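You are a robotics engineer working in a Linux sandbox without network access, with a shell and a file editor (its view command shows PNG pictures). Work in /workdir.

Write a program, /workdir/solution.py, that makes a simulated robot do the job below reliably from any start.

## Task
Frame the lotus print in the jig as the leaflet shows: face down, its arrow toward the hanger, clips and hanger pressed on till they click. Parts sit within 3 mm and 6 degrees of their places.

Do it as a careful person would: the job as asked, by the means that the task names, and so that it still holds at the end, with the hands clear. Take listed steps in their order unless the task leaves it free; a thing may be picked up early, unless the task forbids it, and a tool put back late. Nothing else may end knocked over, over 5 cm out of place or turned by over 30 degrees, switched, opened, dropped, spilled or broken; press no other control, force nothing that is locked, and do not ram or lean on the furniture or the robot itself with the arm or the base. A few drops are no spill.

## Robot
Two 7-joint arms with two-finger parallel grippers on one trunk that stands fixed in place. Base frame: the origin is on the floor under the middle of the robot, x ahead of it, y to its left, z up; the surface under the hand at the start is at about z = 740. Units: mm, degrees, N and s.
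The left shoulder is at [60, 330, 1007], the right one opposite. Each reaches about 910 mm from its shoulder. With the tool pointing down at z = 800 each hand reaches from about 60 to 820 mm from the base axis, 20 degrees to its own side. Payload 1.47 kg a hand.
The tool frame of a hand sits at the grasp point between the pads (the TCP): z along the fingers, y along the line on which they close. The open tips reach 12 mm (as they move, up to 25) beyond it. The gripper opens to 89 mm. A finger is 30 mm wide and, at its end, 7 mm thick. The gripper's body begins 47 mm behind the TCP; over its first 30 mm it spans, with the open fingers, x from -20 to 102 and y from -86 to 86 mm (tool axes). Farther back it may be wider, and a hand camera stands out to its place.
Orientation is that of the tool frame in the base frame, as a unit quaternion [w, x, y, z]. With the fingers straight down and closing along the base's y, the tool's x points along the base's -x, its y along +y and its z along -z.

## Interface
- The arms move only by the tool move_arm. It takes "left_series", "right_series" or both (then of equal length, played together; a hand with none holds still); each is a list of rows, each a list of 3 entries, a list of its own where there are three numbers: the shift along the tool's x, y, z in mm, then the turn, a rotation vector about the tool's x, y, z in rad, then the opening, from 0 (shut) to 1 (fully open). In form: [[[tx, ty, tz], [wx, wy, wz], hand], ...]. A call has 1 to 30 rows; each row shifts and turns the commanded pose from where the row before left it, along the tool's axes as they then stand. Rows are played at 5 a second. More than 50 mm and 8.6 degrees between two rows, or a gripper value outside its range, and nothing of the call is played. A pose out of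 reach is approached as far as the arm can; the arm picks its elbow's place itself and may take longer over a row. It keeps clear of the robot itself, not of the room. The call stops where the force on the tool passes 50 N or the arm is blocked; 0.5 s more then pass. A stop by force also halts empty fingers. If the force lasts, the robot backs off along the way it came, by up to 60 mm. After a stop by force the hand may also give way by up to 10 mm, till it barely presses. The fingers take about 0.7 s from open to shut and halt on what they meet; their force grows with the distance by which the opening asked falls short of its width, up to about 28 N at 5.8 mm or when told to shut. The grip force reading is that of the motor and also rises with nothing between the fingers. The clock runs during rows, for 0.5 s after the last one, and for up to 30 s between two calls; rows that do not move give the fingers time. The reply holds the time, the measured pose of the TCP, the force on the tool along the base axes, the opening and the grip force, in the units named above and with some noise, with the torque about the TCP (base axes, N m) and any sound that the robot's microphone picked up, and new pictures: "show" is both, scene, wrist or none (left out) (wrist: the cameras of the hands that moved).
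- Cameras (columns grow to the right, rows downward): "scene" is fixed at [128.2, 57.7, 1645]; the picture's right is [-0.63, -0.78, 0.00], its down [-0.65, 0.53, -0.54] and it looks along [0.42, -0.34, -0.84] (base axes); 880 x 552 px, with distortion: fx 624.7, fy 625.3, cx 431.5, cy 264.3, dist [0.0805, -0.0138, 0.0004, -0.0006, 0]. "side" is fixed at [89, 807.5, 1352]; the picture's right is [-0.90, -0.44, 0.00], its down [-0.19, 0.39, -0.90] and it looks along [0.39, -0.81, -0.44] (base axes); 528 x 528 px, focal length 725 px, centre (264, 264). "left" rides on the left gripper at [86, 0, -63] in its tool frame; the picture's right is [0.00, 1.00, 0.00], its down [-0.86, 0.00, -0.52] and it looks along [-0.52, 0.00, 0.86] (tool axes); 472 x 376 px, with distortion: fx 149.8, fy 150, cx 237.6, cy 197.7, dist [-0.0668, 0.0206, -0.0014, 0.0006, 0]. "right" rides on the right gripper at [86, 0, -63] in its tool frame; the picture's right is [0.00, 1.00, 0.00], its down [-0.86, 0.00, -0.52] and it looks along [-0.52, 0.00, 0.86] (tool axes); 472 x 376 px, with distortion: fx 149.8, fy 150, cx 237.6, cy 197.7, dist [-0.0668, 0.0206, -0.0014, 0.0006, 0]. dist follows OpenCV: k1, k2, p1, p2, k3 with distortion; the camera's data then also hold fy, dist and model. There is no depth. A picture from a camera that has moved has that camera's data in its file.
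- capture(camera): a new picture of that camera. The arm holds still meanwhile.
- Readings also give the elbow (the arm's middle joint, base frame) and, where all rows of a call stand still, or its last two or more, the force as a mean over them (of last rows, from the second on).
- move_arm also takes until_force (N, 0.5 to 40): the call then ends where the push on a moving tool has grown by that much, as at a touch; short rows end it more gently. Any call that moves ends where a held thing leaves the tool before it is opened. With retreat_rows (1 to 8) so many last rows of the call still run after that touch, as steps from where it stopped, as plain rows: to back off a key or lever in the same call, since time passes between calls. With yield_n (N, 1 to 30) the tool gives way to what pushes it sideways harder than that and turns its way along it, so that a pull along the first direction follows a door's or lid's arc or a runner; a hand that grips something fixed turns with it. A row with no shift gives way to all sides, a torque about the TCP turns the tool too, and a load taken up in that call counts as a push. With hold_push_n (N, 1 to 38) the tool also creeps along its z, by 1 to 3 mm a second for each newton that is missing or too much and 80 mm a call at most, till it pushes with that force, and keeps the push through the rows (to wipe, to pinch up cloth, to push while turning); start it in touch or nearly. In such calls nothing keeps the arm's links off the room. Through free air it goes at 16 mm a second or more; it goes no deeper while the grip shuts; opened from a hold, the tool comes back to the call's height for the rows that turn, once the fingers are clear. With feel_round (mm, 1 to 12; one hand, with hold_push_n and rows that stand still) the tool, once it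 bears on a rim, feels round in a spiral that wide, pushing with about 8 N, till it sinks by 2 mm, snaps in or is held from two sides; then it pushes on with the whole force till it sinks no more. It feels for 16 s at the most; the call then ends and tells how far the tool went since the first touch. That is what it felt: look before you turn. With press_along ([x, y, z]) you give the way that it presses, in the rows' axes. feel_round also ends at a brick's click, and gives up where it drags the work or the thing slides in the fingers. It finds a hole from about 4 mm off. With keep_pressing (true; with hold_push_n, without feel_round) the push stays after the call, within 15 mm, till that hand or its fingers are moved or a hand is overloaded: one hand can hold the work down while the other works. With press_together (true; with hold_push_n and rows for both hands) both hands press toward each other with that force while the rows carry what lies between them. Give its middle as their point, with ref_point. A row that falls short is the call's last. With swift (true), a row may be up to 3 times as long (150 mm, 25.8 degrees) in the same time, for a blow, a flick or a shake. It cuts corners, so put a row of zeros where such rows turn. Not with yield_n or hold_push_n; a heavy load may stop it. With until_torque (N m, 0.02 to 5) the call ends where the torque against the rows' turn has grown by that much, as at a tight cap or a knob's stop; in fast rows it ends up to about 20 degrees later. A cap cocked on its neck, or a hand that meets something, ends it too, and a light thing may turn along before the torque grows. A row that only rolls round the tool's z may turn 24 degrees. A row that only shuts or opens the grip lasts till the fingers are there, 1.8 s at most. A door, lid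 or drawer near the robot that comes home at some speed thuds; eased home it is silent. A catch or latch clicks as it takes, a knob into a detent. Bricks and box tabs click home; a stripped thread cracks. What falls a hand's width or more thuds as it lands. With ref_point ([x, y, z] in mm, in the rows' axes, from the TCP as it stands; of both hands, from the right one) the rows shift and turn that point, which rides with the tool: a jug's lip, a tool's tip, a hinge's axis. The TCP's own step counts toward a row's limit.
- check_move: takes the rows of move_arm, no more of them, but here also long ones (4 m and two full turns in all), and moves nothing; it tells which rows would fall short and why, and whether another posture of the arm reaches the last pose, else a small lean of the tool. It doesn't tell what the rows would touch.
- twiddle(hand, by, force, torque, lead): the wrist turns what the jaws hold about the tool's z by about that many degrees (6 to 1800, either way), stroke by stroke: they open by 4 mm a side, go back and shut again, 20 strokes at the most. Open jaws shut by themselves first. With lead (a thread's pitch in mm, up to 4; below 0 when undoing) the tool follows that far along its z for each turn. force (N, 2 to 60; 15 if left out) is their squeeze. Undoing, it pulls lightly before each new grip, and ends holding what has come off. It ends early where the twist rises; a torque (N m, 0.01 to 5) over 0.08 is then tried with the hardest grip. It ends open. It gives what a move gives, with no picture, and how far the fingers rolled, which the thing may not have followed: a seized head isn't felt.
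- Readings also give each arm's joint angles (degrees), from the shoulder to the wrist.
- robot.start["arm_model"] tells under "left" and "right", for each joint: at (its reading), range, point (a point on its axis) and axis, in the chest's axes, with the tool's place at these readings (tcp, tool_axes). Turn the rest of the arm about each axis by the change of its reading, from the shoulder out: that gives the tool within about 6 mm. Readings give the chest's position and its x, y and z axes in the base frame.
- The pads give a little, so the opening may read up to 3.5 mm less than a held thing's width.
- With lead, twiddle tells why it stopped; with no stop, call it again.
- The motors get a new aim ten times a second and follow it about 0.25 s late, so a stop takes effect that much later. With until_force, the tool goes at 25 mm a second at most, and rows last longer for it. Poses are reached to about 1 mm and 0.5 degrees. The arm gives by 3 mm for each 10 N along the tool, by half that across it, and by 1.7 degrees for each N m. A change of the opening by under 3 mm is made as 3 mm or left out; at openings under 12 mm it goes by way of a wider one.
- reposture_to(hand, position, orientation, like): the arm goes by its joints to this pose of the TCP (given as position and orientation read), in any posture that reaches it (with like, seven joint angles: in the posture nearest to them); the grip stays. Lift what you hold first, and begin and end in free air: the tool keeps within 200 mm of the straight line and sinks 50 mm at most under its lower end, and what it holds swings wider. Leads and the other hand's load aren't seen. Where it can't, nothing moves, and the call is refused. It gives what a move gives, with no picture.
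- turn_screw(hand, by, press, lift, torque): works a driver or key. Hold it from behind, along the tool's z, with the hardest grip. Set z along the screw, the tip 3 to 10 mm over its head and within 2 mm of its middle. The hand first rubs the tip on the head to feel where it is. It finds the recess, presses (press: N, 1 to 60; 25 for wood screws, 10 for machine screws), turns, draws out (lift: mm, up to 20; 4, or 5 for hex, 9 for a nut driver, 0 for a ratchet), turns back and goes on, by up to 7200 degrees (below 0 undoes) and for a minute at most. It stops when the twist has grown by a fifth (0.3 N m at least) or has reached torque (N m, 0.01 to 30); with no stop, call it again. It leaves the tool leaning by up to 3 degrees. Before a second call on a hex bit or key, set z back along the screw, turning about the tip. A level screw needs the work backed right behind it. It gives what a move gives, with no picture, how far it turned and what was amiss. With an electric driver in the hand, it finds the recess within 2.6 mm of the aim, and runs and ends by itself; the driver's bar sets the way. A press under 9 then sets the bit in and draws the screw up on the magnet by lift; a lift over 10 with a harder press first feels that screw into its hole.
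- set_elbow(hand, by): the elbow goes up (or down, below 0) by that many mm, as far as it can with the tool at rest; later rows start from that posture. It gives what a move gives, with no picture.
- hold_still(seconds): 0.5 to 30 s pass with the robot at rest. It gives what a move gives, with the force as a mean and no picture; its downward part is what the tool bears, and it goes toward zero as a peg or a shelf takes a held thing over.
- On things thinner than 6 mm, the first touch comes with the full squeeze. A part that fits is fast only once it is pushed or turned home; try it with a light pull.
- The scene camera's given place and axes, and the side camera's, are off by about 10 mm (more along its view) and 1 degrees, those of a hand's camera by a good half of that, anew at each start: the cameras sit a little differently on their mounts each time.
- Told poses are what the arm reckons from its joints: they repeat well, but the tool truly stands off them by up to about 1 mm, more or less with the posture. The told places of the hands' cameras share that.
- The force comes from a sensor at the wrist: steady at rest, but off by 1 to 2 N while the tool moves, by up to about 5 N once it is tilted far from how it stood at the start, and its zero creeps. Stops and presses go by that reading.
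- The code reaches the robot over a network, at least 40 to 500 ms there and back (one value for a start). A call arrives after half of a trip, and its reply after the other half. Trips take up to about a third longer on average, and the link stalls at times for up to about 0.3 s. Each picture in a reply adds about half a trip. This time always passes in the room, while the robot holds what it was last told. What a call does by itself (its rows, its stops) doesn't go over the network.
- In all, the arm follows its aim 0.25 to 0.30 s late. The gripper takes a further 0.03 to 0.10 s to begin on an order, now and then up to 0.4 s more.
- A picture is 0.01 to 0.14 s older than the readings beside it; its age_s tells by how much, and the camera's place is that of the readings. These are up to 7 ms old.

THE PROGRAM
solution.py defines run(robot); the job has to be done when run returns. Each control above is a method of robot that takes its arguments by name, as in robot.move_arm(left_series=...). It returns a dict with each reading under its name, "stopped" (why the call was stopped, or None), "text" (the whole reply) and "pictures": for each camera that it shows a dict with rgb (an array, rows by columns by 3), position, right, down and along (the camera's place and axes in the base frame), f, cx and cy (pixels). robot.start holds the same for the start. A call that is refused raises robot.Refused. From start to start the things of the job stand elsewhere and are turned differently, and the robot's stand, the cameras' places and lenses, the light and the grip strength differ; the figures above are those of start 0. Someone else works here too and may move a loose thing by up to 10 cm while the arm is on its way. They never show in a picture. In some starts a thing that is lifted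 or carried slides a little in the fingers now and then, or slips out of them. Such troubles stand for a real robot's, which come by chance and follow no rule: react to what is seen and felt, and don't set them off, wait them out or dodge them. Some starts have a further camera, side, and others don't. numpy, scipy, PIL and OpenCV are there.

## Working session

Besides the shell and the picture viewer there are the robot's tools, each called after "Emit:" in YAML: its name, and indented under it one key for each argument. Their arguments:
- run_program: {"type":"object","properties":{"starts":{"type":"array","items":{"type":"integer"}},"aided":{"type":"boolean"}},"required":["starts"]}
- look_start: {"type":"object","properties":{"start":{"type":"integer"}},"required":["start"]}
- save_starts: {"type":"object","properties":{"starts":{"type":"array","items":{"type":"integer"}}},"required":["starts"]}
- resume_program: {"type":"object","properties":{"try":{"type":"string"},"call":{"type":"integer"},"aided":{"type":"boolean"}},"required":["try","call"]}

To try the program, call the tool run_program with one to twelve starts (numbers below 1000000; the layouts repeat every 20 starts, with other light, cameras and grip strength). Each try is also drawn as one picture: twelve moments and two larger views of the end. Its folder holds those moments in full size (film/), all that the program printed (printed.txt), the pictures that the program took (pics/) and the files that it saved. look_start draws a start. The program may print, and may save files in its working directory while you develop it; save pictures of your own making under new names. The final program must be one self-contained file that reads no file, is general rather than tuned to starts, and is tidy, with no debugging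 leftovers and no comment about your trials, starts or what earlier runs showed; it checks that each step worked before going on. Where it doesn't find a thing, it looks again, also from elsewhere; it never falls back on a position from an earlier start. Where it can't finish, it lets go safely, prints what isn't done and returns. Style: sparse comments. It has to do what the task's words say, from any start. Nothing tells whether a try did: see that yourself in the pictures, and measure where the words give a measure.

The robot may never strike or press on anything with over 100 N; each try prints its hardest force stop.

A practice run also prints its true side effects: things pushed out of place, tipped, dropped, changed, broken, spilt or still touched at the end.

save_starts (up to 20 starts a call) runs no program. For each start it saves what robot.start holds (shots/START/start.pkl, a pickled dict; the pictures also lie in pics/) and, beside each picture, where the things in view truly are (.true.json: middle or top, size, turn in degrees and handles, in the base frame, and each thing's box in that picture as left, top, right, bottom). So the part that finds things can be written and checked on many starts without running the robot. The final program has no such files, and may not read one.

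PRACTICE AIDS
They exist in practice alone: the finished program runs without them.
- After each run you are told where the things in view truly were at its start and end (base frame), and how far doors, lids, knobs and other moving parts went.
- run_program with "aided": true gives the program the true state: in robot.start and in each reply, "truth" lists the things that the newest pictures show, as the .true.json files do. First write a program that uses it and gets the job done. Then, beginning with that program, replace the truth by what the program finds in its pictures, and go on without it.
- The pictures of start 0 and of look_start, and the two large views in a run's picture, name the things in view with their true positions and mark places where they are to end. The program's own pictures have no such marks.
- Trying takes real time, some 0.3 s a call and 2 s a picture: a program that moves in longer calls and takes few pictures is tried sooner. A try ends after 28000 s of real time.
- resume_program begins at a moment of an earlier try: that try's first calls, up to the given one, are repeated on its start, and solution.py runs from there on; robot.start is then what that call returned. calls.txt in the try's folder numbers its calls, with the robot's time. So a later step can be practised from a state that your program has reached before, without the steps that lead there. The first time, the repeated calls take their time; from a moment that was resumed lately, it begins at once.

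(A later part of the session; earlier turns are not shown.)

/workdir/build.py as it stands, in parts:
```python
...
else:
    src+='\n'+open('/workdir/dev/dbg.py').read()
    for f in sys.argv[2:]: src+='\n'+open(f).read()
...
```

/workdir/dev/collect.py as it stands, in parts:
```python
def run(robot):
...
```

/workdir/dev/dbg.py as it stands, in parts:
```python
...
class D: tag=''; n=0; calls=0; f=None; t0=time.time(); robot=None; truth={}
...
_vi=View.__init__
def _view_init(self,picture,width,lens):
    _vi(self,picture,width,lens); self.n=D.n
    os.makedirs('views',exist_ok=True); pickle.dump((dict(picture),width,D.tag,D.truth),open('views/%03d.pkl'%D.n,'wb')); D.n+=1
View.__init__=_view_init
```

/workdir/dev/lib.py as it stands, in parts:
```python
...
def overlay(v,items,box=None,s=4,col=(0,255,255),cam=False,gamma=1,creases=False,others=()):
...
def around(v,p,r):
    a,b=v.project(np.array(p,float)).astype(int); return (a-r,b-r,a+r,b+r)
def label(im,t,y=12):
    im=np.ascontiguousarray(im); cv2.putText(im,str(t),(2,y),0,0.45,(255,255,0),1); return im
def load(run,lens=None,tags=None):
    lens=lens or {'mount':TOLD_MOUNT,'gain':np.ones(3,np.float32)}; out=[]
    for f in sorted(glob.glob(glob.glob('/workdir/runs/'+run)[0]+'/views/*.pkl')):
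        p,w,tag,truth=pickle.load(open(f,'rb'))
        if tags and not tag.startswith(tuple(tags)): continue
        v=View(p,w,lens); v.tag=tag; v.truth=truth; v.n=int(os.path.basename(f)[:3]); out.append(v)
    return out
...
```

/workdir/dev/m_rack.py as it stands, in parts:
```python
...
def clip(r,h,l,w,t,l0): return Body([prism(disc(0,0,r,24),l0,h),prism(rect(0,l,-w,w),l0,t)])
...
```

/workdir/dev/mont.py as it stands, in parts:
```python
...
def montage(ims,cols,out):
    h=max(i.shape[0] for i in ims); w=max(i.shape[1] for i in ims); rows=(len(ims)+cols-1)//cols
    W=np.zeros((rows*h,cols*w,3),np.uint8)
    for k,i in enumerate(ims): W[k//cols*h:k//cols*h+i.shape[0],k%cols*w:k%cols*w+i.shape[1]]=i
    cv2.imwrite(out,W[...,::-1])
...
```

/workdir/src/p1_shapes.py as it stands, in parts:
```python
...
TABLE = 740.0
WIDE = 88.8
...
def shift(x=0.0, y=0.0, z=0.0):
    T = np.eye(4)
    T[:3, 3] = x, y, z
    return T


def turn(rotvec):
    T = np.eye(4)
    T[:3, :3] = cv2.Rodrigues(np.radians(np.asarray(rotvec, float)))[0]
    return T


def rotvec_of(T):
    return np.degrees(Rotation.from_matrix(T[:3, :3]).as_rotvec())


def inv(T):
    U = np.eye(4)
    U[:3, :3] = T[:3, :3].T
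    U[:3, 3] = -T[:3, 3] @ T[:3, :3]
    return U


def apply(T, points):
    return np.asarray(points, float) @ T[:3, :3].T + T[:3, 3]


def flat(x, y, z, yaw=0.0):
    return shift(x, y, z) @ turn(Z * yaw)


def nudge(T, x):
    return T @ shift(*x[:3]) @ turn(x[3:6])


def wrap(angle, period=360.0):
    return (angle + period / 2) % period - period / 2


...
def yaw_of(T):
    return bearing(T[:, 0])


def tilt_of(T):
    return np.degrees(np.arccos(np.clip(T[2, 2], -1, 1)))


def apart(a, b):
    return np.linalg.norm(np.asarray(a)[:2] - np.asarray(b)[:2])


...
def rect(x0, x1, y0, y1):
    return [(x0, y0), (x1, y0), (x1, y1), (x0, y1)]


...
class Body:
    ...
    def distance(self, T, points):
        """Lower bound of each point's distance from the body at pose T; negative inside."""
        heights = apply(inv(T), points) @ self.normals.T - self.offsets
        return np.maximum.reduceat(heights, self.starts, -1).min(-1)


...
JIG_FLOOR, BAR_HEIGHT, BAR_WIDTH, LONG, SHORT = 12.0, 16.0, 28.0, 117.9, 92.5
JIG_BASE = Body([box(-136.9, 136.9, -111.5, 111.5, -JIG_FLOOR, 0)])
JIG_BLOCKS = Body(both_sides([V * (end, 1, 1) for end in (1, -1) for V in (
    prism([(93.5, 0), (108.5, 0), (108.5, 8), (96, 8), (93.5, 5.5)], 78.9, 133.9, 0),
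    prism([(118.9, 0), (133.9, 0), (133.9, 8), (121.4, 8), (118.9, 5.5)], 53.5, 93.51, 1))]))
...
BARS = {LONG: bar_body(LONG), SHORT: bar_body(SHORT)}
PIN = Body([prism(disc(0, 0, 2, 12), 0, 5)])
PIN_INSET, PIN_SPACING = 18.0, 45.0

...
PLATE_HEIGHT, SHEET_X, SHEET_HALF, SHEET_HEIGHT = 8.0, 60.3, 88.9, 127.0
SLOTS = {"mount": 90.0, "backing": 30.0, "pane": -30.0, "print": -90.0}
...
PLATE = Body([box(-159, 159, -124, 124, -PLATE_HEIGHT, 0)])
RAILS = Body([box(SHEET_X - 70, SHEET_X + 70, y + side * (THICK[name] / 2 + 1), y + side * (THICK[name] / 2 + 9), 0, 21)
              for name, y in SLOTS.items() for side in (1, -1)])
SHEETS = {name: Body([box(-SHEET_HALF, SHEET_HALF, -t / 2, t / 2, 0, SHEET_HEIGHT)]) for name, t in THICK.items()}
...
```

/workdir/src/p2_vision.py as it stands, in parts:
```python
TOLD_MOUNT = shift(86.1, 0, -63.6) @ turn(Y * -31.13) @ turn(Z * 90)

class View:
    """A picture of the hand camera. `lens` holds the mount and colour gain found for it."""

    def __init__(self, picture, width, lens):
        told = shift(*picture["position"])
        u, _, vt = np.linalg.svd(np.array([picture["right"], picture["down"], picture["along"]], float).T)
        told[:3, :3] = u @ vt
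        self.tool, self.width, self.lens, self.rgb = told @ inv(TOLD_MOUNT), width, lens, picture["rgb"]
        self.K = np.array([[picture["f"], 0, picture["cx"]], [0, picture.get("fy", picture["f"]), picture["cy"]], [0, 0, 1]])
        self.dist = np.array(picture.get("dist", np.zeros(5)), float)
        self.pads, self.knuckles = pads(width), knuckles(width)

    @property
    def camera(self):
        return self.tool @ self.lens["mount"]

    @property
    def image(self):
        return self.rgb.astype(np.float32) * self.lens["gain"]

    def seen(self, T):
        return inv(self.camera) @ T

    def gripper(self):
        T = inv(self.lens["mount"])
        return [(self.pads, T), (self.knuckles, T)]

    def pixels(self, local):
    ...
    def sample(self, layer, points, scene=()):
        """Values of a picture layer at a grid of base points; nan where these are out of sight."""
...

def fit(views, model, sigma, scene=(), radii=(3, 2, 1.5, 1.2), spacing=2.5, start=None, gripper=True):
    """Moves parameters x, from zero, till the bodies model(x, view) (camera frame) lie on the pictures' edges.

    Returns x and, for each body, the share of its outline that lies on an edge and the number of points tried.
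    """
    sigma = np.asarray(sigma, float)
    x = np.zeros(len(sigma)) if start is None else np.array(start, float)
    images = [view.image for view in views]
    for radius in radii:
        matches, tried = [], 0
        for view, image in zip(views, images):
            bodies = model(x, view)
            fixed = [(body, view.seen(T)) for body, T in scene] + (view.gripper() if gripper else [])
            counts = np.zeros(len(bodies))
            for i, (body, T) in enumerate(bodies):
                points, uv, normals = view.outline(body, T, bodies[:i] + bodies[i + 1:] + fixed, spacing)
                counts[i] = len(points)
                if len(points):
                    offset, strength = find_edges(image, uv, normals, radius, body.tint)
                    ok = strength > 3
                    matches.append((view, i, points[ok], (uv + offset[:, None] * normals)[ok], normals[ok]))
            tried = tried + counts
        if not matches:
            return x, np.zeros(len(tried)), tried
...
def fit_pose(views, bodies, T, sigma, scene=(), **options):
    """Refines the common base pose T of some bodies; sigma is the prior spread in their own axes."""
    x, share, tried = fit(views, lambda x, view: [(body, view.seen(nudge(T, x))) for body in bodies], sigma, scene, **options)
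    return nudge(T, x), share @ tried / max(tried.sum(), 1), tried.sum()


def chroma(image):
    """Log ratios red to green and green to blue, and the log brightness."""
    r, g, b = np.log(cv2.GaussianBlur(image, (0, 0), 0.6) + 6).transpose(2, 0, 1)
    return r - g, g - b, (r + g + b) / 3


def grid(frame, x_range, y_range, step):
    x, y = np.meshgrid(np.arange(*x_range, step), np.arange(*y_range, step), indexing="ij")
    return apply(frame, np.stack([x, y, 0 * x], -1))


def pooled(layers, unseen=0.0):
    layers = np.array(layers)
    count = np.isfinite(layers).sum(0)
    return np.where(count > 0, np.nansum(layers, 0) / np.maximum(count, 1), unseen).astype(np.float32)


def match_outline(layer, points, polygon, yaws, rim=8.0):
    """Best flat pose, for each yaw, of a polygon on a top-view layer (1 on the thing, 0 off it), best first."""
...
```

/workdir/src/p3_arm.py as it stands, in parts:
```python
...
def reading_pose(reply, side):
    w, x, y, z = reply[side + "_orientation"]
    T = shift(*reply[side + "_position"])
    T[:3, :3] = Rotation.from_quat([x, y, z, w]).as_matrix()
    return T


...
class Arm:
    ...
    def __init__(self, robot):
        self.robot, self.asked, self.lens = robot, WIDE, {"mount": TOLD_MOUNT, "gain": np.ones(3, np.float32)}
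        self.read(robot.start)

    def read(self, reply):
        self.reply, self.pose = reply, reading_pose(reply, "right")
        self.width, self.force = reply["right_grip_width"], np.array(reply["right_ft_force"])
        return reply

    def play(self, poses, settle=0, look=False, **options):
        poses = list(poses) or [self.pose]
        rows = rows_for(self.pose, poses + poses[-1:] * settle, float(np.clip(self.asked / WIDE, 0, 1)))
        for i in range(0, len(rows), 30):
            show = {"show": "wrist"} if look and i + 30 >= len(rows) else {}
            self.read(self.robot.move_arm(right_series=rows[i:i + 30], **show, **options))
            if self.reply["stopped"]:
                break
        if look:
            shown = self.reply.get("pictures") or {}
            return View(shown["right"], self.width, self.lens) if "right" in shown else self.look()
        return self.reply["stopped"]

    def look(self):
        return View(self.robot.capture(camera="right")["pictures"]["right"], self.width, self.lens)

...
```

View /workdir/v/a.png

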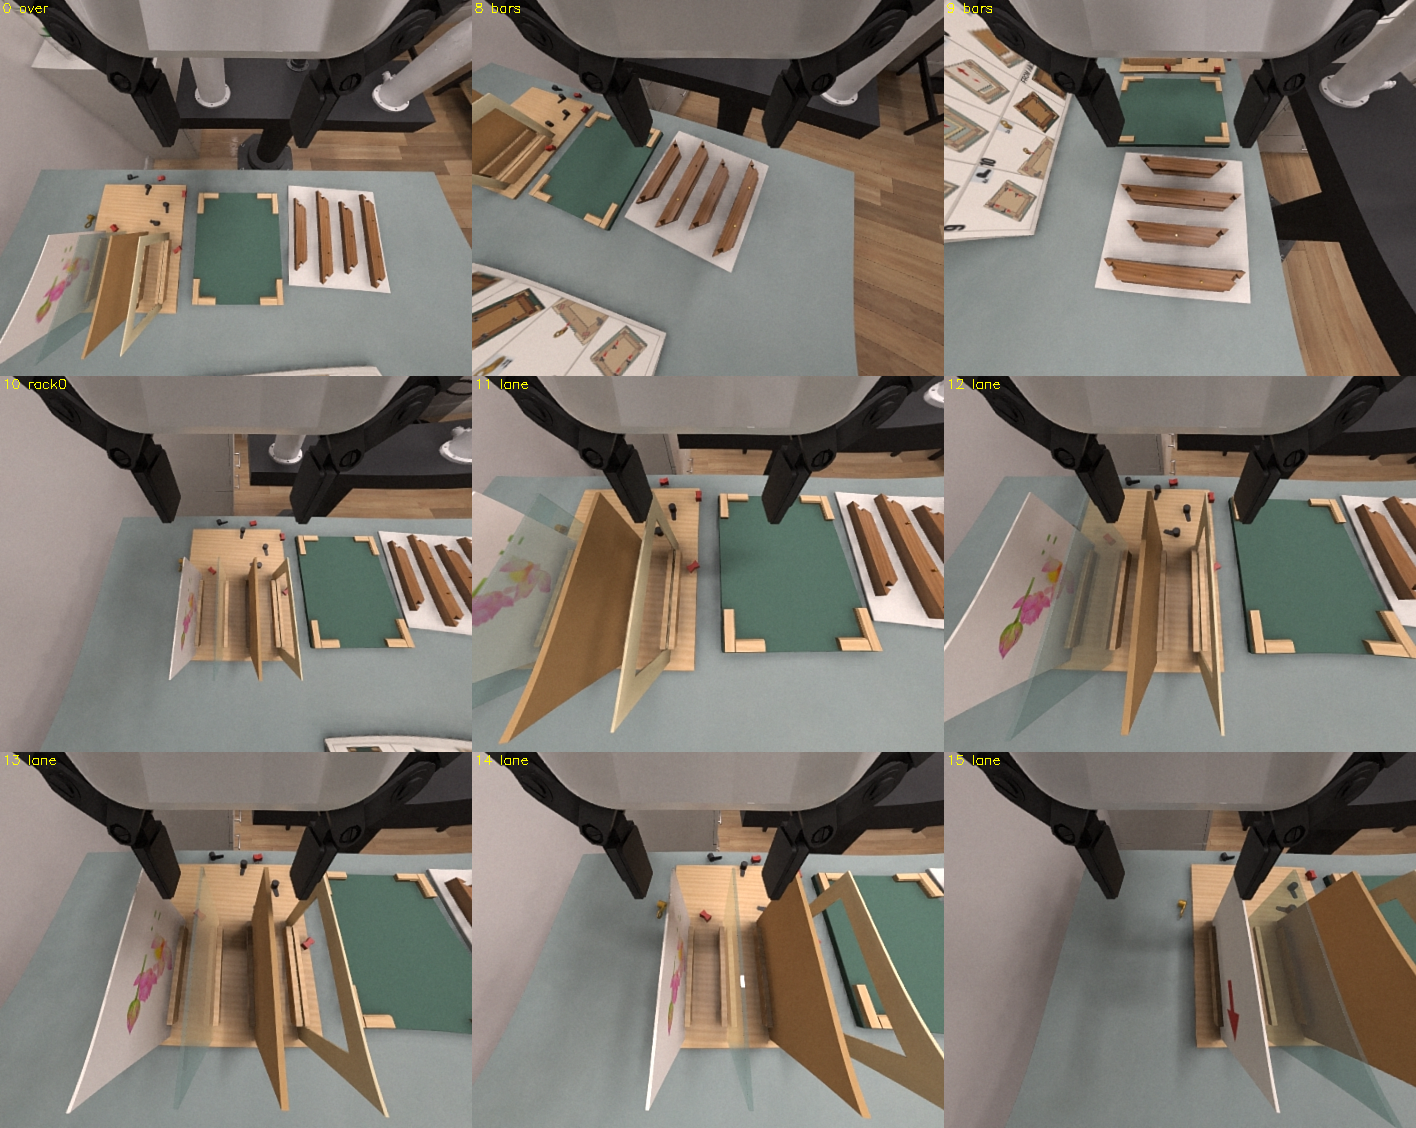

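```bash
cd /workdir && cat > src/p4_find.py <<'E'


def ramp(value, low, high):
    return np.clip((value - low) / (high - low), 0, 1)


def top_view(views, colour_test, points, scene=(), unseen=0.0):
    return pooled([view.sample(colour_test(*chroma(view.image)), points, scene) for view in views], unseen)


def rough_mount(views):
    """Shift of the camera on its mount, from where the dark open fingers stand in the pictures."""
    lightest = np.log(np.max([view.rgb.max(2) for view in views], 0) + 10.0).astype(np.float32)
    view, T = views[0], inv(TOLD_MOUNT)
    points, uv, normals = view.outline(view.pads, T, [(view.knuckles, T)], 6)
    across = np.arange(-20, 21, 1.6)
    shifts = np.array(list(itertools.product(across, across, np.arange(-32, 33, 1.6))))
    uv = view.pixels(apply(T, points) - shifts[:, None]).astype(np.float32)
    outer, inner = (cv2.remap(lightest, *(uv + s * normals.astype(np.float32)).transpose(2, 0, 1), cv2.INTER_LINEAR,
                              borderMode=cv2.BORDER_REPLICATE) for s in (2.5, -2.5))
    return shifts[np.minimum(outer - inner, 0.6).mean(1).argmax()]


def rough_jig(views):
    points = grid(shift(z=TABLE + JIG_FLOOR), (220, 860), (-620, 140), 3)
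    a = pooled([view.sample(chroma(view.image)[0], points) for view in views], np.nan)
    layer = np.nan_to_num(ramp(-a, *-np.nanpercentile(a, (35, 5))), nan=0.3)
    return match_outline(layer, points, np.array(rect(-136.9, 136.9, -111.5, 111.5)), range(-30, 31, 3))[0]


def fit_camera_and_jig(views, jig):
    """Finds the camera's mount, its colour gain and the jig together; returns the jig and how well all fits."""
    lens, x = views[0].lens, np.zeros(12)
    x[:3] = rough_mount([view for view in views if view.width > WIDE - 4])

    def model(x, view):
        C = inv(nudge(TOLD_MOUNT, x))
        T = C @ inv(view.tool) @ nudge(jig, x[6:])
        return [(JIG_BASE, T), (JIG_BLOCKS, T), (view.pads, C), (view.knuckles, C)]

    for radii, spacing in ((10, 7, 5, 4), 8), ((3, 2, 1.5, 1.2), 4):
        x, share, _ = fit(views, model, [8, 8, 12, 1, 1, 1, 8, 8, 5, 0.02, 0.02, 3], (), radii, spacing, x, passive=1)
    lens["mount"], jig = nudge(TOLD_MOUNT, x), nudge(jig, x[6:])
    table = grid(jig @ shift(z=-JIG_FLOOR), (150, 185), (-110, 110), 4)
    colour = np.nanmedian([view.sample(view.rgb, table) for view in views], axis=(0, 1, 2))
    lens["gain"] = (np.array([130, 150, 153]) / colour).astype(np.float32)
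    return jig, min(share[0], share[2])


def fit_jig(views, jig, scene=(), radii=(5, 3, 2, 1.5, 1.2)):
    return fit_pose(views, [JIG_BASE, JIG_BLOCKS], jig, [4, 4, 0.3, 0.02, 0.02, 2], scene, radii=radii, spacing=4)


def is_wood(a, b, light):
    return ramp(a, 0.0, 0.1) * ramp(b, 0.12, 0.2)


def is_bar(a, b, light):
    return ramp(a, 0.15, 0.3) * ramp(b, 0.1, 0.25)


def is_white(a, b, light):
    return ramp(light, 5.1, 5.25) * ramp(-b, -0.15, -0.08)


def bar_outline(half):
    return np.array([(-half, 0), (half, 0), (half - 31, 31), (31 - half, 31)]) - (0, 15)


def fit_bar(views, half, T, scene=(), radii=(5, 3, 2, 1.5, 1.2)):
    return fit_pose(views, [BARS[half]], T, [5, 5, 1, 1, 0.3, 3], scene, radii=radii, spacing=3)


def find_bars(views, jig, halves):
    """Poses of the loose bars beside the jig, as (half length, pose)."""
    base = jig[2, 3] - JIG_FLOOR + BOARD_HEIGHT
    points = grid(shift(*jig[:2, 3], base + 10), (-290, 330), (40, 620), 2)
    layer = top_view(views, is_bar, points)
    layer[JIG_BASE.distance(jig @ shift(z=6), points) < 4] = 0
    found = []
    for half in sorted(halves, reverse=True):
        outline = bar_outline(half)
        best = match_outline(layer, points, outline, range(-40, 41, 4))[0][1]
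        guess = match_outline(layer, points, outline, yaw_of(best) + np.arange(-3, 3.1))[0][1]
        others = [(BARS[h], T) for h, T in found]
        tries = [fit_bar(views, half, guess @ flat(0, 0, -10, flip) @ shift(y=-15), others) for flip in (0, 180)]
        T, share, _ = max(tries, key=lambda t: t[1])
        layer[BARS[half].distance(T @ shift(z=8), points) < 4] = 0
        if share > 0.5:
            found.append((half, T))
        print('bar', half, P(T), np.round([t[1] for t in tries], 2))  #dbg
    return found


def find_board(views, jig):
    points = grid(shift(*jig[:2, 3], jig[2, 3] - JIG_FLOOR + BOARD_HEIGHT), (-290, 330), (40, 620), 3)
    layer = top_view(views, lambda *c: np.maximum(is_white(*c), is_bar(*c)), points)
    return layer, points


def rack_scene(rack, sheets):
    return [(PLATE, rack), (RAILS, rack)] + [(SHEETS[name], sheet_pose(rack, name)) for name in sheets]


def sheet_pose(rack, name):
    return rack @ shift(SHEET_X, SLOTS[name])


def fit_rack(views, rack, sheets, scene=(), radii=(7, 5, 3, 2, 1.5, 1.2)):
    opaque = [name for name in sheets if name != "pane"]

    def model(x, view):
        T = view.seen(nudge(rack, x))
        return [(PLATE, T)] + [(SHEETS[name], sheet_pose(T, name) @ turn(X * lean)) for name, lean in zip(opaque, x[6:])]

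    x, share, tried = fit(views, model, [6, 6, 0.5, 0.02, 0.02, 3] + [1.5] * len(opaque), scene, radii, 4)
    return nudge(rack, x), share @ tried / max(tried.sum(), 1), tried.sum()


def rough_rack(views, jig):
    points = grid(shift(*jig[:2, 3], jig[2, 3] - JIG_FLOOR + PLATE_HEIGHT), (-330, 360), (-580, -40), 3)
    layer = np.nan_to_num(np.nanmin([view.sample(ramp(chroma(view.image)[0], -0.08, -0.01), points) for view in views] + [np.ones(points.shape[:2])], 0))
    layer[JIG_BASE.distance(jig, points) < 2] = 0
    return match_outline(layer, points, np.array(rect(-159, 159, -124, 124)), range(-24, 25, 3), 15)[0], layer
E
python3 - <<'E'
import re
p='/workdir/src/p2_vision.py'; s=open(p).read()
s=s.replace("spacing=2.5, start=None, gripper=True):","spacing=2.5, start=None, passive=0):")
s=s.replace('''    Returns x and, for each body, the share of its outline that lies on an edge and the number of points tried.
''','''    Returns x and, for each body, the share of its outline that lies on an edge and the number of points tried.
    A model that holds the gripper itself ends with passive bodies, which only hide others.
''')
s=s.replace("(view.gripper() if gripper else [])","([] if passive else view.gripper())")
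s=s.replace("for i, (body, T) in enumerate(bodies):\n                points, uv, normals = view.outline","for i, (body, T) in enumerate(bodies[:len(bodies) - passive]):\n                points, uv, normals = view.outline")
open(p,'w').write(s)
p='/workdir/src/p1_shapes.py'; s=open(p).read()
s=s.replace("PIN_INSET, PIN_SPACING = 18.0, 45.0","PIN_INSET, PIN_SPACING, BOARD_HEIGHT = 18.0, 45.0, 6.0")
open(p,'w').write(s)
E
cd dev && cat >> lib.py <<'E'
def P(T): return '(%.1f %.1f %.1f y%.1f t%.1f)'%(*T[:3,3],yaw_of(T),tilt_of(T))
def log(*a): print(*[round(float(v),2) if isinstance(v,(float,np.floating)) else v for v in a])
def tr(v,n): return [t for t in v.truth if n in t['name']]
cv2.setNumThreads(1)
E
cat > t2.py <<'E'
from lib import *
cal=pickle.load(open('cal1.pkl','rb'))
for r in cal:
    lens={'mount':TOLD_MOUNT,'gain':np.ones(3,np.float32)}; V=load(r,lens,['over','jig']); t=time.time()
    s0,j0=rough_jig(V[:1]); s1,j1=rough_jig(V[1:7]); s2,j2=rough_jig(V[1:2])
    j,sh=fit_camera_and_jig(V[1:7],j1)
    print(r[4:],'%.2f %.2f %.2f'%(s0,s1,s2),[(T-cal[r][1])[:2,3].round().tolist() for T in (j0,j1,j2)],(j-cal[r][1])[:3,3],'%.2f'%sh,(lens['mount']-cal[r][0]['mount'])[:3,3],'%.1fs'%(time.time()-t))
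E
OMP_NUM_THREADS=1 python3 t2.py
```

```text
start0 0.78 0.81 0.78 [[0.0, 1.0], [0.0, 1.0], [0.0, 1.0]] [-0.05 -0.01  0.07] 0.96 [-0.12  0.11 -0.13] 0.8s
start8 0.77 0.73 0.77 [[7.0, 9.0], [4.0, 3.0], [7.0, 9.0]] [2.84 3.37 0.58] 0.40 [0.25 0.45 0.22] 0.7s
start10 0.79 0.81 0.79 [[0.0, 2.0], [0.0, -1.0], [-3.0, -1.0]] [ 0.01 -0.03  0.32] 0.95 [-0.12 -0.05 -0.37] 0.7s
start11 0.77 0.77 0.76 [[-3.0, -3.0], [-0.0, -0.0], [-0.0, -3.0]] [-0.01  0.01 -0.29] 0.96 [-0.16  0.11  0.22] 0.7s
start12 0.78 0.80 0.78 [[0.0, 1.0], [0.0, 1.0], [0.0, 1.0]] [-0.01 -0.01  0.05] 0.95 [-0.08 -0.02 -0.08] 0.7s
start13 0.74 0.69 0.69 [[-3.0, -1.0], [-3.0, -1.0], [-3.0, -1.0]] [-3.16 -0.1   0.07] 0.34 [-3.02 -0.63  2.79] 0.7s
start15 0.78 0.72 0.77 [[2.0, 8.0], [-1.0, 2.0], [2.0, 11.0]] [-0.01 -0.   -0.13] 0.98 [0.06 0.09 0.18] 0.8s
start16 0.75 0.81 0.79 [[5.0, -0.0], [-1.0, -0.0], [2.0, -0.0]] [-0.02 -0.   -0.09] 0.97 [-0.08  0.11  0.07] 0.7s
start3 0.78 0.80 0.79 [[4.0, 4.0], [1.0, 1.0], [1.0, 4.0]] [-0.01  0.   -0.09] 0.93 [-0.02  0.1   0.1 ] 0.7s
start4 0.76 0.74 0.72 [[-1.0, 2.0], [-1.0, -1.0], [-4.0, -1.0]] [-2.48 -2.28 -3.2 ] 0.27 [0.11 0.08 0.29] 0.8s
start5 0.77 0.77 0.75 [[-2.0, 1.0], [1.0, 1.0], [1.0, 1.0]] [-0.02 -0.01  0.15] 0.98 [ 0.02  0.1  -0.15] 0.7s
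start6 0.77 0.74 0.73 [[7.0, 1.0], [1.0, 1.0], [4.0, -2.0]] [ 0.06  1.51 -2.41] 0.39 [ 0.14  0.27 -0.11] 0.7s
start7 0.77 0.78 0.76 [[-0.0, 5.0], [-0.0, 2.0], [-0.0, 5.0]] [-0.06  0.01 -0.4 ] 0.95 [-0.07  0.16  0.38] 0.7s
start9 0.77 0.75 0.75 [[-2.0, -3.0], [-2.0, -0.0], [1.0, -6.0]] [-0.    0.01 -0.12] 0.97 [ 0.15 -0.02  0.18] 0.7s
```

```bash
cd /workdir && python3 - <<'E'
p='/workdir/src/p4_find.py'; s=open(p).read()
a=s.index("def rough_jig"); b=s.index("def is_wood")
s=s[:a]+'''def rough_jig(views):
    points = grid(shift(z=TABLE + JIG_FLOOR / 2), (220, 860), (-620, 140), 2.5)
    a = pooled([view.sample(chroma(view.image)[0], points) for view in views], np.nan)
    layer = np.nan_to_num(ramp(-a, *-np.nanpercentile(a, (35, 5))), nan=0.3)
    outline = np.array(rect(-136.9, 136.9, -111.5, 111.5))
    best = match_outline(layer, points, outline, range(-30, 31, 3))[0][1]
    score, T = match_outline(layer, points, outline, yaw_of(best) + np.arange(-2, 2.1))[0]
    return T @ shift(z=JIG_FLOOR / 2) if score > 0.55 else None


def nearby(T, reach):
    """A pose, then others round it, as starts for a fit."""
    return [T] + [T @ shift(*(reach * np.array(d))) for d in ((1, 1), (-1, -1), (1, -1), (-1, 1), (2, 0), (-2, 0), (0, 2), (0, -2))]


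def fit_camera_and_jig(views):
    """Finds the camera's mount, its colour gain and the jig together; returns the jig, or None."""
    lens, offset = views[0].lens, rough_mount([view for view in views if view.width > WIDE - 4])
    lens["mount"] = TOLD_MOUNT @ shift(*offset)
    rough = rough_jig(views)

    def model(x, view):
        C = inv(nudge(TOLD_MOUNT, x))
        T = C @ inv(view.tool) @ nudge(jig, x[6:])
        return [(JIG_BASE, T), (JIG_BLOCKS, T), (view.pads, C), (view.knuckles, C)]

    for jig in nearby(rough, 2.5) if rough is not None else ():
        x = np.r_[offset, np.zeros(9)]
        for radii, spacing in ((6, 5, 4), 8), ((3, 2, 1.5, 1.2), 4):
            x, share, _ = fit(views, model, [8, 8, 12, 1, 1, 1, 5, 5, 3, 0.02, 0.02, 2], (), radii, spacing, x, passive=1)
        log('calibrate', x, share)  #dbg
        if min(share[0], share[2]) > 0.75:
            lens["mount"], jig = nudge(TOLD_MOUNT, x), nudge(jig, x[6:])
            table = grid(jig @ shift(z=-JIG_FLOOR), (150, 185), (-110, 110), 4)
            colour = np.nanmedian([view.sample(view.rgb, table) for view in views], axis=(0, 1, 2))
            lens["gain"] = (np.array([130, 150, 153]) / colour).astype(np.float32)
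            return jig
    return None


def fit_jig(views, jig, scene=(), radii=(5, 3, 2, 1.5, 1.2)):
    return fit_pose(views, [JIG_BASE, JIG_BLOCKS], jig, [4, 4, 0.3, 0.02, 0.02, 2], scene, radii=radii, spacing=4)


'''+s[b:]
open(p,'w').write(s)
E
cd dev; cat > t2.py <<'E'
from lib import *
cal=pickle.load(open('cal1.pkl','rb')); out={}
for r in cal:
    lens={'mount':TOLD_MOUNT,'gain':np.ones(3,np.float32)}; V=load(r,lens,['over','jig']); t=time.time()
    j=fit_camera_and_jig(V[1:7]); out[r]=(lens,j)
    print(r[4:],(j-cal[r][1])[:3,3],(lens['mount']-cal[r][0]['mount'])[:3,3],'%.1fs'%(time.time()-t))
pickle.dump(out,open('cal2.pkl','wb'))
E
OMP_NUM_THREADS=1 python3 t2.py
```

```text
calibrate [-0.31  4.07  4.26  0.65  0.09  0.35  1.22 -0.08  0.88  0.    0.    0.07] [1.   0.67 0.97 0.  ]
start0 [-0.05 -0.01  0.07] [-0.12  0.11 -0.13] 0.7s
calibrate [ 6.24  7.65  2.22  0.2   0.25 -0.17  1.55  0.14  0.92 -0.01  0.01  0.03] [0.97 0.72 0.96 0.  ]
start8 [ 0.  -0.   0.3] [-0.15 -0.02 -0.35] 0.6s
calibrate [-3.28 -1.95 -0.1  -0.03  0.74 -0.33 -2.3  -0.22  0.37  0.    0.    0.03] [0.97 0.73 0.95 0.  ]
start10 [ 0.01 -0.03  0.32] [-0.12 -0.05 -0.37] 0.5s
calibrate [-3.2  -1.41 -6.03  0.06 -0.16  0.16  1.62 -0.73  0.68  0.    0.    0.04] [0.96 0.73 0.96 0.  ]
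start11 [-0.01  0.01 -0.29] [-0.16  0.11  0.22] 0.6s
calibrate [ 1.25  2.17 -2.46  0.12  0.12 -0.09  0.27 -0.01  0.42  0.    0.01  0.13] [0.95 0.69 0.96 0.  ]
start12 [-0.01 -0.01  0.05] [-0.08 -0.02 -0.08] 0.6s
calibrate [ -0.73   2.63 -15.07   0.52  -0.06  -0.23  -1.     0.89  -2.75  -0.01  -0.     0.24] [0.83 0.64 0.97 0.  ]
start13 [-0.21 -0.51 -4.08] [-2.48 -0.43  3.22] 0.5s
calibrate [ 7.78  2.75 -4.71  0.03  0.35 -0.39 -1.21 -0.44  1.08 -0.    0.    0.05] [0.99 0.79 0.98 0.  ]
start15 [-0.01 -0.   -0.13] [0.06 0.09 0.18] 0.5s
calibrate [-2.01 -1.07 -0.59 -0.74  0.07 -0.01  0.3  -1.25  1.26 -0.    0.    0.04] [0.99 0.7  0.97 0.  ]
start16 [-0.02 -0.   -0.09] [-0.08  0.11  0.07] 0.5s
calibrate [-2.92  3.62  1.53  0.25  1.14 -0.48  0.53 -1.44  1.1   0.   -0.    0.2 ] [0.98 0.69 0.93 0.  ]
start3 [-0.01  0.   -0.09] [-0.01  0.11  0.1 ] 0.6s
calibrate [-1.17 -3.86 10.03  0.33  0.6  -0.53  1.11 -0.24  0.96  0.    0.01  0.11] [0.99 0.7  0.93 0.  ]
start4 [-0.01 -0.01  0.4 ] [-0.25  0.07 -0.47] 0.5s
calibrate [ 0.1   1.67 -6.7   0.01  0.23 -0.5   0.41  0.13  0.62  0.    0.    0.03] [1.   0.78 0.98 0.  ]
start5 [-0.02 -0.01  0.15] [ 0.02  0.1  -0.15] 0.5s
calibrate [ 0.46  2.89 12.5   0.03 -0.19 -0.31  0.28  0.61  0.4   0.    0.01 -0.02] [0.94 0.72 0.97 0.  ]
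start6 [ 0.   -0.01  0.18] [ 0.09  0.06 -0.16] 0.5s
calibrate [ 5.24  3.08 -3.07  0.12 -0.26  0.23  0.76  0.19  0.26 -0.    0.01  0.06] [0.96 0.69 0.95 0.  ]
start7 [-0.06  0.01 -0.39] [-0.07  0.16  0.38] 0.6s
calibrate [-7.94  2.02 -8.31  0.09  0.51 -0.1   1.28  0.03  0.86 -0.    0.    0.03] [0.99 0.72 0.97 0.  ]
start9 [-0.    0.01 -0.12] [ 0.16 -0.02  0.18] 0.5s
```

```bash
cd /workdir/dev; cat > t3.py <<'E'
from lib import *
for s in range(20):
    st=pickle.load(open(f'../shots/{s}/start.pkl','rb')); p=st['pictures']['right']
    v=View(p,88.8,None); D=inv(reading_pose(st,'right'))@v.tool@TOLD_MOUNT
    print(s,D[:3,3],rotvec_of(inv(TOLD_MOUNT)@D),p['rgb'].shape,p['f'],p.get('fy'),p['cx'],p['cy'],p.get('dist'),list(st['pictures']),st['chest position'],st['right_position'],st['left_position'])
E
python3 t3.py | cut -c1-290
```

```text
0 [ 85.87  -0.03 -63.57] [ 0.05 -0.07  0.02] (376, 472, 3) 149.8 150.0 237.6 197.7 [-0.07  0.02 -0.    0.    0.  ] ['scene', 'right', 'left', 'side'] [0.2, -0.0, 1007.0] [442.5, -481.5, 1080.9] [462.2, -22.5, 1004.7]
1 [ 85.8   -0.07 -63.6 ] [-0.06 -0.04  0.01] (376, 472, 3) 149.8 150.0 237.6 197.7 [-0.07  0.02 -0.    0.    0.  ] ['scene', 'right', 'left', 'side'] [0.0, 0.1, 1007.2] [317.8, -473.3, 1038.9] [515.7, -13.7, 1042.9]
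2 [ 86.2   -0.17 -63.6 ] [-0.05 -0.05 -0.09] (376, 472, 3) 149.8 150.0 237.6 197.7 [-0.07  0.02 -0.    0.    0.  ] ['scene', 'right', 'left', 'side'] [0.1, -0.1, 1007.0] [387.9, -510.2, 1058.6] [387.9, -52.9, 1087.6]
3 [ 86.58  -0.75 -63.57] [-0.   -0.02  0.11] (376, 472, 3) 149.8 150.0 237.6 197.7 [-0.07  0.02 -0.    0.    0.  ] ['scene', 'right', 'left', 'side'] [-0.0, -0.0, 1006.9] [467.6, -463.1, 1075.4] [457.9, -70.2, 1007.8]
4 [ 85.9  -0.3 -63.9] [-0.01 -0.06 -0.07] (376, 472, 3) 149.8 150.0 237.6 197.7 [-0.07  0.02 -0.    0.    0.  ] ['scene', 'right', 'left', 'side'] [-0.1, -0.2, 1007.0] [356.0, -459.2, 1012.3] [454.5, -86.7, 990.3]
5 [ 86.3   0.2 -63.8] [ 0.02 -0.01  0.1 ] (376, 472, 3) 149.8 150.0 237.6 197.7 [-0.07  0.02 -0.    0.    0.  ] ['scene', 'right', 'left', 'side'] [-0.0, 0.1, 1007.0] [395.4, -512.1, 1062.0] [457.4, -70.3, 1036.0]
6 [ 85.9    0.33 -63.9 ] [0.02 0.02 0.01] (376, 472, 3) 149.8 150.0 237.6 197.7 [-0.07  0.02 -0.    0.    0.  ] ['scene', 'right', 'left', 'side'] [-0.0, 0.1, 1007.2] [375.1, -471.8, 1078.7] [528.6, -29.4, 982.1]
7 [ 85.8   0.1 -63.4] [-0.03  0.05  0.08] (376, 472, 3) 149.8 150.0 237.6 197.7 [-0.07  0.02 -0.    0.    0.  ] ['scene', 'right', 'left', 'side'] [-0.0, 0.1, 1006.9] [401.0, -499.6, 1066.9] [390.9, -32.3, 1052.8]
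8 [ 86.4   -0.33 -63.9 ] [ 0.09 -0.06 -0.05] (376, 472, 3) 149.8 150.0 237.6 197.7 [-0.07  0.02 -0.    0.    0.  ] ['scene', 'right', 'left', 'side'] [-0.1, -0.0, 1007.0] [186.9, -710.3, 1031.6] [462.2, -28.7, 986.3]
9 [ 86.1   -0.13 -63.6 ] [-0.06 -0.04  0.1 ] (376, 472, 3) 149.8 150.0 237.6 197.7 [-0.07  0.02 -0.    0.    0.  ] ['scene', 'right', 'left', 'side'] [-0.2, 0.2, 1006.9] [364.8, -455.9, 1087.6] [462.2, -27.9, 1027.4]
10 [ 86.2   -0.53 -63.5 ] [-0.02  0.04  0.03] (376, 472, 3) 149.8 150.0 237.6 197.7 [-0.07  0.02 -0.    0.    0.  ] ['scene', 'right', 'left', 'side'] [0.2, 0.0, 1006.8] [421.2, -482.7, 1054.5] [462.6, -5.3, 1047.3]
11 [ 85.67   0.23 -63.47] [0.01 0.04 0.02] (376, 472, 3) 149.8 150.0 237.6 197.7 [-0.07  0.02 -0.    0.    0.  ] ['scene', 'right', 'left', 'side'] [-0.1, 0.1, 1007.0] [376.6, -432.1, 1086.1] [462.4, -24.2, 1030.3]
12 [ 86.3    0.27 -63.6 ] [ 0.02 -0.02  0.01] (376, 472, 3) 149.8 150.0 237.6 197.7 [-0.07  0.02 -0.    0.    0.  ] ['scene', 'right', 'left', 'side'] [0.1, -0.1, 1007.1] [356.7, -539.0, 1087.3] [492.4, -18.2, 1017.2]
13 [ 84.3   -0.58 -59.9 ] [ 0.13 -0.03 -0.06] (376, 472, 3) 149.8 150.0 237.6 197.7 [-0.07  0.02 -0.    0.    0.  ] ['scene', 'right', 'left', 'side'] [-0.0, -0.1, 1007.0] [402.9, -479.5, 1087.6] [389.7, -34.1, 1077.6]
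14 [ 86.4   0.1 -63.6] [-0.03 -0.08 -0.03] (376, 472, 3) 149.8 150.0 237.6 197.7 [-0.07  0.02 -0.    0.    0.  ] ['scene', 'right', 'left', 'side'] [0.1, 0.1, 1007.1] [318.7, -481.2, 1037.8] [458.0, -66.1, 999.7]
15 [ 85.7   0.3 -63.7] [-0.05 -0.06  0.01] (376, 472, 3) 149.8 150.0 237.6 197.7 [-0.07  0.02 -0.    0.    0.  ] ['scene', 'right', 'left', 'side'] [-0.0, -0.3, 1007.1] [372.1, -521.8, 1081.0] [462.2, -23.6, 989.6]
16 [ 86.27   0.27 -63.67] [ 0.05 -0.05  0.08] (376, 472, 3) 149.8 150.0 237.6 197.7 [-0.07  0.02 -0.    0.    0.  ] ['scene', 'right', 'left', 'side'] [-0.0, -0.1, 1007.0] [331.8, -473.7, 1005.4] [389.0, -43.6, 1087.1]
17 [ 86.    0.3 -63.4] [-0.   -0.05 -0.06] (376, 472, 3) 149.8 150.0 237.6 197.7 [-0.07  0.02 -0.    0.    0.  ] ['scene', 'right', 'left', 'side'] [0.1, 0.1, 1007.1] [381.5, -514.9, 1085.2] [456.1, -78.3, 1012.6]
18 [ 86.3   -0.23 -63.8 ] [-0.05  0.01  0.04] (376, 472, 3) 149.8 150.0 237.6 197.7 [-0.07  0.02 -0.    0.    0.  ] ['scene', 'right', 'left', 'side'] [-0.1, 0.1, 1006.9] [431.7, -473.2, 996.0] [391.6, -26.5, 1074.4]
19 [ 86.7    0.17 -63.5 ] [-0.02  0.03 -0.01] (376, 472, 3) 149.8 150.0 237.6 197.7 [-0.07  0.02 -0.    0.    0.  ] ['scene', 'right', 'left', 'side'] [-0.1, -0.1, 1007.1] [363.5, -545.0, 1087.3] [389.2, -44.0, 1077.8]
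```

```bash
cd /workdir && python3 - <<'E'
p='/workdir/src/p2_vision.py'; s=open(p).read()
s=s.replace('TOLD_MOUNT = shift(86.1, 0, -63.6)','MOUNT = shift(86.1, 0, -63.6)')
a=s.index('    """A picture of the hand camera.'); b=s.index("        self.K = np.array")
s=s[:a]+'''    """A picture of the hand camera. `lens` holds its told and its true mount, and its colour gain."""

    def __init__(self, picture, reading, width, lens):
        self.told = shift(*picture["position"])
        u, _, vt = np.linalg.svd(np.array([picture["right"], picture["down"], picture["along"]], float).T)
        self.told[:3, :3] = u @ vt
        self.reading, self.width, self.lens, self.rgb = reading, width, lens, picture["rgb"]
'''+s[b:]
s=s.replace('''    @property
    def camera(self):''','''    @property
    def tool(self):
        return self.told @ inv(self.lens["told"])

    @property
    def camera(self):''')
open(p,'w').write(s)
p='/workdir/src/p3_arm.py'; s=open(p).read()
s=s.replace('''self.robot, self.asked, self.lens = robot, WIDE, {"mount": TOLD_MOUNT, "gain": np.ones(3, np.float32)}''','''self.robot, self.asked = robot, WIDE
        self.lens = {"told": MOUNT.copy(), "mount": MOUNT, "gain": np.ones(3, np.float32)}''')
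s=s.replace('View(shown["right"], self.width','View(shown["right"], self.pose, self.width').replace('["pictures"]["right"], self.width','["pictures"]["right"], self.pose, self.width').replace('TOLD_MOUNT','MOUNT')
open(p,'w').write(s)
p='/workdir/src/p4_find.py'; s=open(p).read()
s=s.replace('TOLD_MOUNT','MOUNT')
s=s.replace('''    lens, offset = views[0].lens, rough_mount([view for view in views if view.width > WIDE - 4])
''','''    lens, offset = views[0].lens, rough_mount([view for view in views if view.width > WIDE - 4])
    lens["told"][:3, 3] = np.mean([(inv(view.reading) @ view.told)[:3, 3] for view in views], 0)
''')
s=s.replace("        log('calibrate', x, share)  #dbg\n","        log('calibrate', x, share)  #dbg\n")
open(p,'w').write(s)
p='/workdir/dev/lib.py'; s=open(p).read()
s=s.replace("lens=lens or {'mount':TOLD_MOUNT,'gain':np.ones(3,np.float32)}; out=[]","lens=lens or newlens(); out=[]")
s=s.replace("        p,w,tag,truth=pickle.load(open(f,'rb'))\n","        p,w,tag,truth,*more=pickle.load(open(f,'rb'))\n")
s=s.replace("v=View(p,w,lens); v.tag","v=View(p,more[0] if more else None,w,lens)\n        if not more: v.reading=v.told@inv(shift(-1.9,0,3.7)@MOUNT if run.endswith('t13') else MOUNT)\n        v.tag")
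s+="def newlens(): return {'told':MOUNT.copy(),'mount':MOUNT,'gain':np.ones(3,np.float32)}\n"
open(p,'w').write(s)
p='/workdir/dev/dbg.py'; s=open(p).read()
s=s.replace("def _view_init(self,picture,width,lens):\n    _vi(self,picture,width,lens)","def _view_init(self,picture,reading,width,lens):\n    _vi(self,picture,reading,width,lens)").replace("D.tag,D.truth),open","D.tag,D.truth,reading),open")
open(p,'w').write(s)
E
cd dev; sed -i "s/lens={'mount':TOLD_MOUNT,'gain':np.ones(3,np.float32)}/lens=newlens()/" t2.py; OMP_NUM_THREADS=1 python3 t2.py | grep -B1 start13
cat > t4.py <<'E'
from lib import *
cal=pickle.load(open('cal2.pkl','rb')); ims=[]
for r,(lens,jig) in cal.items():
    V=load(r,lens,['bars']); t=time.time(); print(r)
    B=find_bars(V,jig,[LONG,LONG,SHORT,SHORT])
    for h,T in B:
        c=apply(T,(0,17,8)); t_=min(tr(V[0],'bar'),key=lambda t:apart(t['centre'],c)); print('   ',t_['name'][:12],c-t_['centre'],'%.1f'%wrap(yaw_of(T)-t_['yaw']))
    print('%.1fs'%(time.time()-t))
E
OMP_NUM_THREADS=1 python3 t4.py | head -70
```

```text
calibrate [ -0.33   1.79 -14.58   0.08  -0.23  -0.19  -0.8   -1.08   0.94  -0.     0.01   0.07] [0.97 0.76 0.97 0.  ]
start13 [-0.    0.02 -0.39] [-2.02 -0.02  4.07] 0.5s
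006_start0
bar 117.9 (593.9 123.4 746.2 y-1.5 t0.0) [0.97 0.4 ]
bar 117.9 (563.6 -74.7 745.3 y-1.6 t0.5) [0.76 0.69]
bar 92.5 (591.8 57.2 745.9 y-1.4 t0.3) [0.98 0.65]
bar 92.5 (539.2 -11.4 745.6 y-0.9 t0.1) [0.81 0.62]
    long frame b [ 0.33  0.35 -1.78] 0.5
    plain short  [-24.91   0.32  -0.87] 0.4
    pinned short [ 0.24  0.21 -2.16] 0.6
    long frame b [26.46 -0.42 -2.32] 0.1
0.8s
006_start8
bar 117.9 (525.3 29.7 745.8 y3.9 t0.3) [0.96 0.5 ]
bar 117.9 (534.0 -102.4 746.6 y4.0 t0.5) [0.95 0.58]
bar 92.5 (538.8 -168.7 745.5 y3.8 t0.6) [0.95 0.65]
bar 92.5 (529.5 -36.5 745.9 y4.0 t0.5) [0.99 0.52]
    long frame b [-0.87  0.7  -2.29] -0.1
    long frame b [-0.17  0.63 -1.55] -0.0
    plain short  [-0.32 -0.61 -0.63] -0.2
    pinned short [-0.73  0.56 -2.23] 0.0
0.7s
007_start10
bar 117.9 (491.7 165.7 744.7 y-6.2 t0.3) [0.96 0.41]
bar 117.9 (458.3 -30.3 745.3 y-6.3 t0.4) [0.63 0.61]
bar 92.5 (501.9 31.5 745.5 y-6.2 t0.4) [0.83 0.59]
bar 92.5 (484.5 99.5 745.7 y-6.2 t1.0) [0.98 0.59]
    long frame b [-0.45  0.69 -3.43] -0.2
    plain short  [-11.84   0.63  -0.84] -0.3
    long frame b [23.78 -2.57 -2.57] -0.2
    pinned short [-0.64 -0.47 -2.55] -0.2
0.7s
007_start11
bar 117.9 (580.0 177.3 746.1 y11.1 t0.5) [0.97 0.37]
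bar 117.9 (605.0 47.4 746.1 y11.1 t0.8) [0.97 0.49]
bar 92.5 (577.0 0.6 745.2 y-166.8 t0.6) [0.55 0.95]
bar 92.5 (592.2 112.2 746.6 y11.1 t0.8) [0.99 0.63]
    long frame b [ 1.73 -0.13 -1.77] 0.1
    long frame b [ 0.68 -0.78 -2.13] 0.1
    plain short  [ 1.86 -0.98 -0.98] 0.2
    pinned short [ 0.93 -0.02 -1.64] 0.1
0.8s
007_start12
bar 117.9 (541.2 -30.5 745.9 y-7.6 t1.1) [0.93 0.49]
bar 117.9 (514.3 123.5 745.3 y-9.4 t0.3) [0.97 0.29]
bar 92.5 (495.9 -49.9 744.4 y167.1 t0.7) [0.5  0.93]
bar 92.5 (503.7 58.1 745.3 y-9.3 t0.4) [1.   0.52]
    long frame b [-0.5  -0.47 -2.47] 0.4
    long frame b [-0.94  0.29 -2.83] -0.4
    plain short  [-0.96 -0.57 -1.85] 0.1
    pinned short [-0.55 -0.1  -2.81] -0.3
0.8s
007_start13
bar 117.9 (487.1 113.1 746.2 y-4.7 t0.5) [0.98 0.44]
bar 117.9 (476.3 -18.3 746.4 y-4.8 t0.4) [0.96 0.54]
bar 92.5 (470.9 -84.5 746.1 y-4.8 t0.4) [0.96 0.72]
bar 92.5 (481.9 47.1 746.7 y-4.7 t1.2) [0.98 0.64]
    long frame b [-1.46 -1.98 -1.67] 0.3
    long frame b [-1.27 -1.29 -1.67] 0.2
    plain short  [-1.73 -1.51 -0.04] 0.2
    pinned short [-1.67 -1.8  -1.68] 0.3
0.8s
007_start15
bar 117.9 (540.0 35.2 746.8 y-1.7 t0.2) [0.97 0.51]
bar 117.9 (465.2 169.6 746.2 y-2.2 t0.1) [0.96 0.41]
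bar 92.5 (538.0 -31.1 746.6 y-1.7 t0.3) [0.95 0.69]
bar 92.5 (541.7 101.0 747.1 y-1.6 t0.3) [0.98 0.71]
    long frame b [ 1.47 -0.75 -1.24] 0.3
    long frame b [ 0.89 -0.38 -1.82] -0.2
    plain short  [ 1.55 -1.04  0.48] 0.3
    pinned short [ 1.17 -0.93 -1.02] 0.4
0.8s
```

```bash
cd /workdir && python3 - <<'E'
p='/workdir/src/p4_find.py'; s=open(p).read()
a=s.index("def find_bars"); b=s.index("def find_board")
s=s[:a]+'''def find_bars(views, jig, halves):
    """The loose bars beside the jig, as (half length, pose), of those that are wanted."""
    points = grid(shift(*jig[:2, 3], jig[2, 3] - JIG_FLOOR + BOARD_HEIGHT + 10), (-290, 330), (40, 620), 2)
    layer = top_view(views, is_bar, points)
    layer[JIG_BASE.distance(jig @ shift(z=-6), points * (1, 1, 0) + Z * (jig[2, 3] - 12)) < 4] = 0
    found, halves = [], list(halves)
    for _ in range(len(halves) + 2):
        if not halves:
            break
        best = match_outline(layer, points, bar_outline(SHORT), range(-40, 41, 4))[0][1]
        band = (abs(apply(inv(best), points)[..., :2]) < (170, 26)).all(-1)
        tries = []
        for half in set(halves):
            guess = match_outline(layer * band, points, bar_outline(half), yaw_of(best) + np.arange(-3, 3.1))[0][1]
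            for flip in 0, 180:
                T, share, _ = fit_bar(views, half, guess @ flat(0, 0, -10, flip) @ shift(y=-15), [(BARS[h], U) for h, U in found])
                tries.append((share, half, T))
        share, half, T = max(tries, key=lambda item: item[0])
        layer[(abs(apply(inv(T), points)[..., :2] - (0, 16)) < (half + 8, 21)).all(-1)] = 0
        log('bar', half, P(T), np.round([t[0] for t in tries], 2))  #dbg
        if share > 0.75:
            found.append((half, T))
            halves.remove(half)
    return found


'''+s[b:]
open(p,'w').write(s)
E
cd dev; cat > t4.py <<'E'
from lib import *
cal=pickle.load(open('cal2.pkl','rb')); ims=[]; out={}
def log(*a): L.append(a[-1])
import lib; lib.log=log
for r,(lens,jig) in cal.items():
    V=load(r,lens,['bars']); t=time.time(); L=[]
    B=find_bars(V,jig,[LONG,LONG,SHORT,SHORT]); e=[]
    for h,T in B:
        c=apply(T,(0,17,9)); t_=min(tr(V[0],'bar'),key=lambda t:apart(t['centre'],c)); e.append(apart(c,t_['centre']))
        if h==SHORT:
            for v in V: ims.append(label(overlay(v,[],around(v,apply(T,(0,18,18)),14),4),r[9:]+t_['name'][:4]))
    print(r,np.round(e,1),[np.sort(l)[-2:].tolist() for l in L],'%.1fs'%(time.time()-t)); out[r]=B
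montage(ims,12,'../v/a.png'); pickle.dump(out,open('bars.pkl','wb'))
E
OMP_NUM_THREADS=1 python3 t4.py
```

```text
006_start0 [0.5 0.4 0.3 0.9] [[0.89, 0.97], [0.76, 0.94], [0.81, 0.98], [0.51, 0.92]] 0.9s
006_start8 [1.1 0.7 0.9 0.7] [[0.88, 0.96], [0.8, 0.95], [0.82, 0.99], [0.58, 0.95]] 0.9s
007_start10 [1.  0.8 1.1 0.8] [[0.63, 0.94], [0.85, 0.96], [0.83, 0.95], [0.59, 0.98]] 0.9s
007_start11 [1.7 2.1 1.  0.9] [[0.83, 0.97], [0.71, 0.95], [0.82, 0.97], [0.63, 0.99]] 0.9s
007_start12 [1.1 1.  0.7 0.6] [[0.72, 0.93], [0.88, 0.97], [0.76, 0.93], [0.52, 1.0]] 0.9s
007_start13 [2.5 2.3 1.8 2.4] [[0.9, 0.98], [0.72, 0.96], [0.78, 0.96], [0.64, 0.98]] 0.9s
007_start15 [1.9 1.7 1.  1.5] [[0.8, 0.95], [0.83, 0.97], [0.93, 0.96], [0.71, 0.98]] 0.9s
007_start16 [3.  2.5 2.2 2.4] [[0.84, 0.96], [0.75, 0.94], [0.83, 0.94], [0.56, 0.99]] 0.9s
007_start3 [2.4 1.8 1.6 2. ] [[0.83, 0.97], [0.69, 0.95], [0.83, 0.95], [0.6, 0.97]] 0.9s
007_start4 [0.5 0.8 0.8 0.1] [[0.6, 0.96], [0.85, 0.96], [0.78, 0.94], [0.62, 0.99]] 0.9s
007_start5 [0.7 0.9 0.4 0.2] [[0.75, 0.95], [0.91, 0.97], [0.8, 0.95], [0.71, 0.98]] 0.9s
007_start6 [1.1 0.8 1.  0.9] [[0.78, 0.99], [0.87, 0.96], [0.81, 0.93], [0.6, 0.97]] 0.9s
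007_start7 [0.2 0.8 1.  0. ] [[0.77, 0.93], [0.84, 0.95], [0.86, 0.95], [0.65, 0.96]] 0.9s
007_start9 [1.1 0.8 0.7 0.9] [[0.9, 0.97], [0.79, 0.97], [0.84, 0.97], [0.66, 0.93]] 0.9s
```

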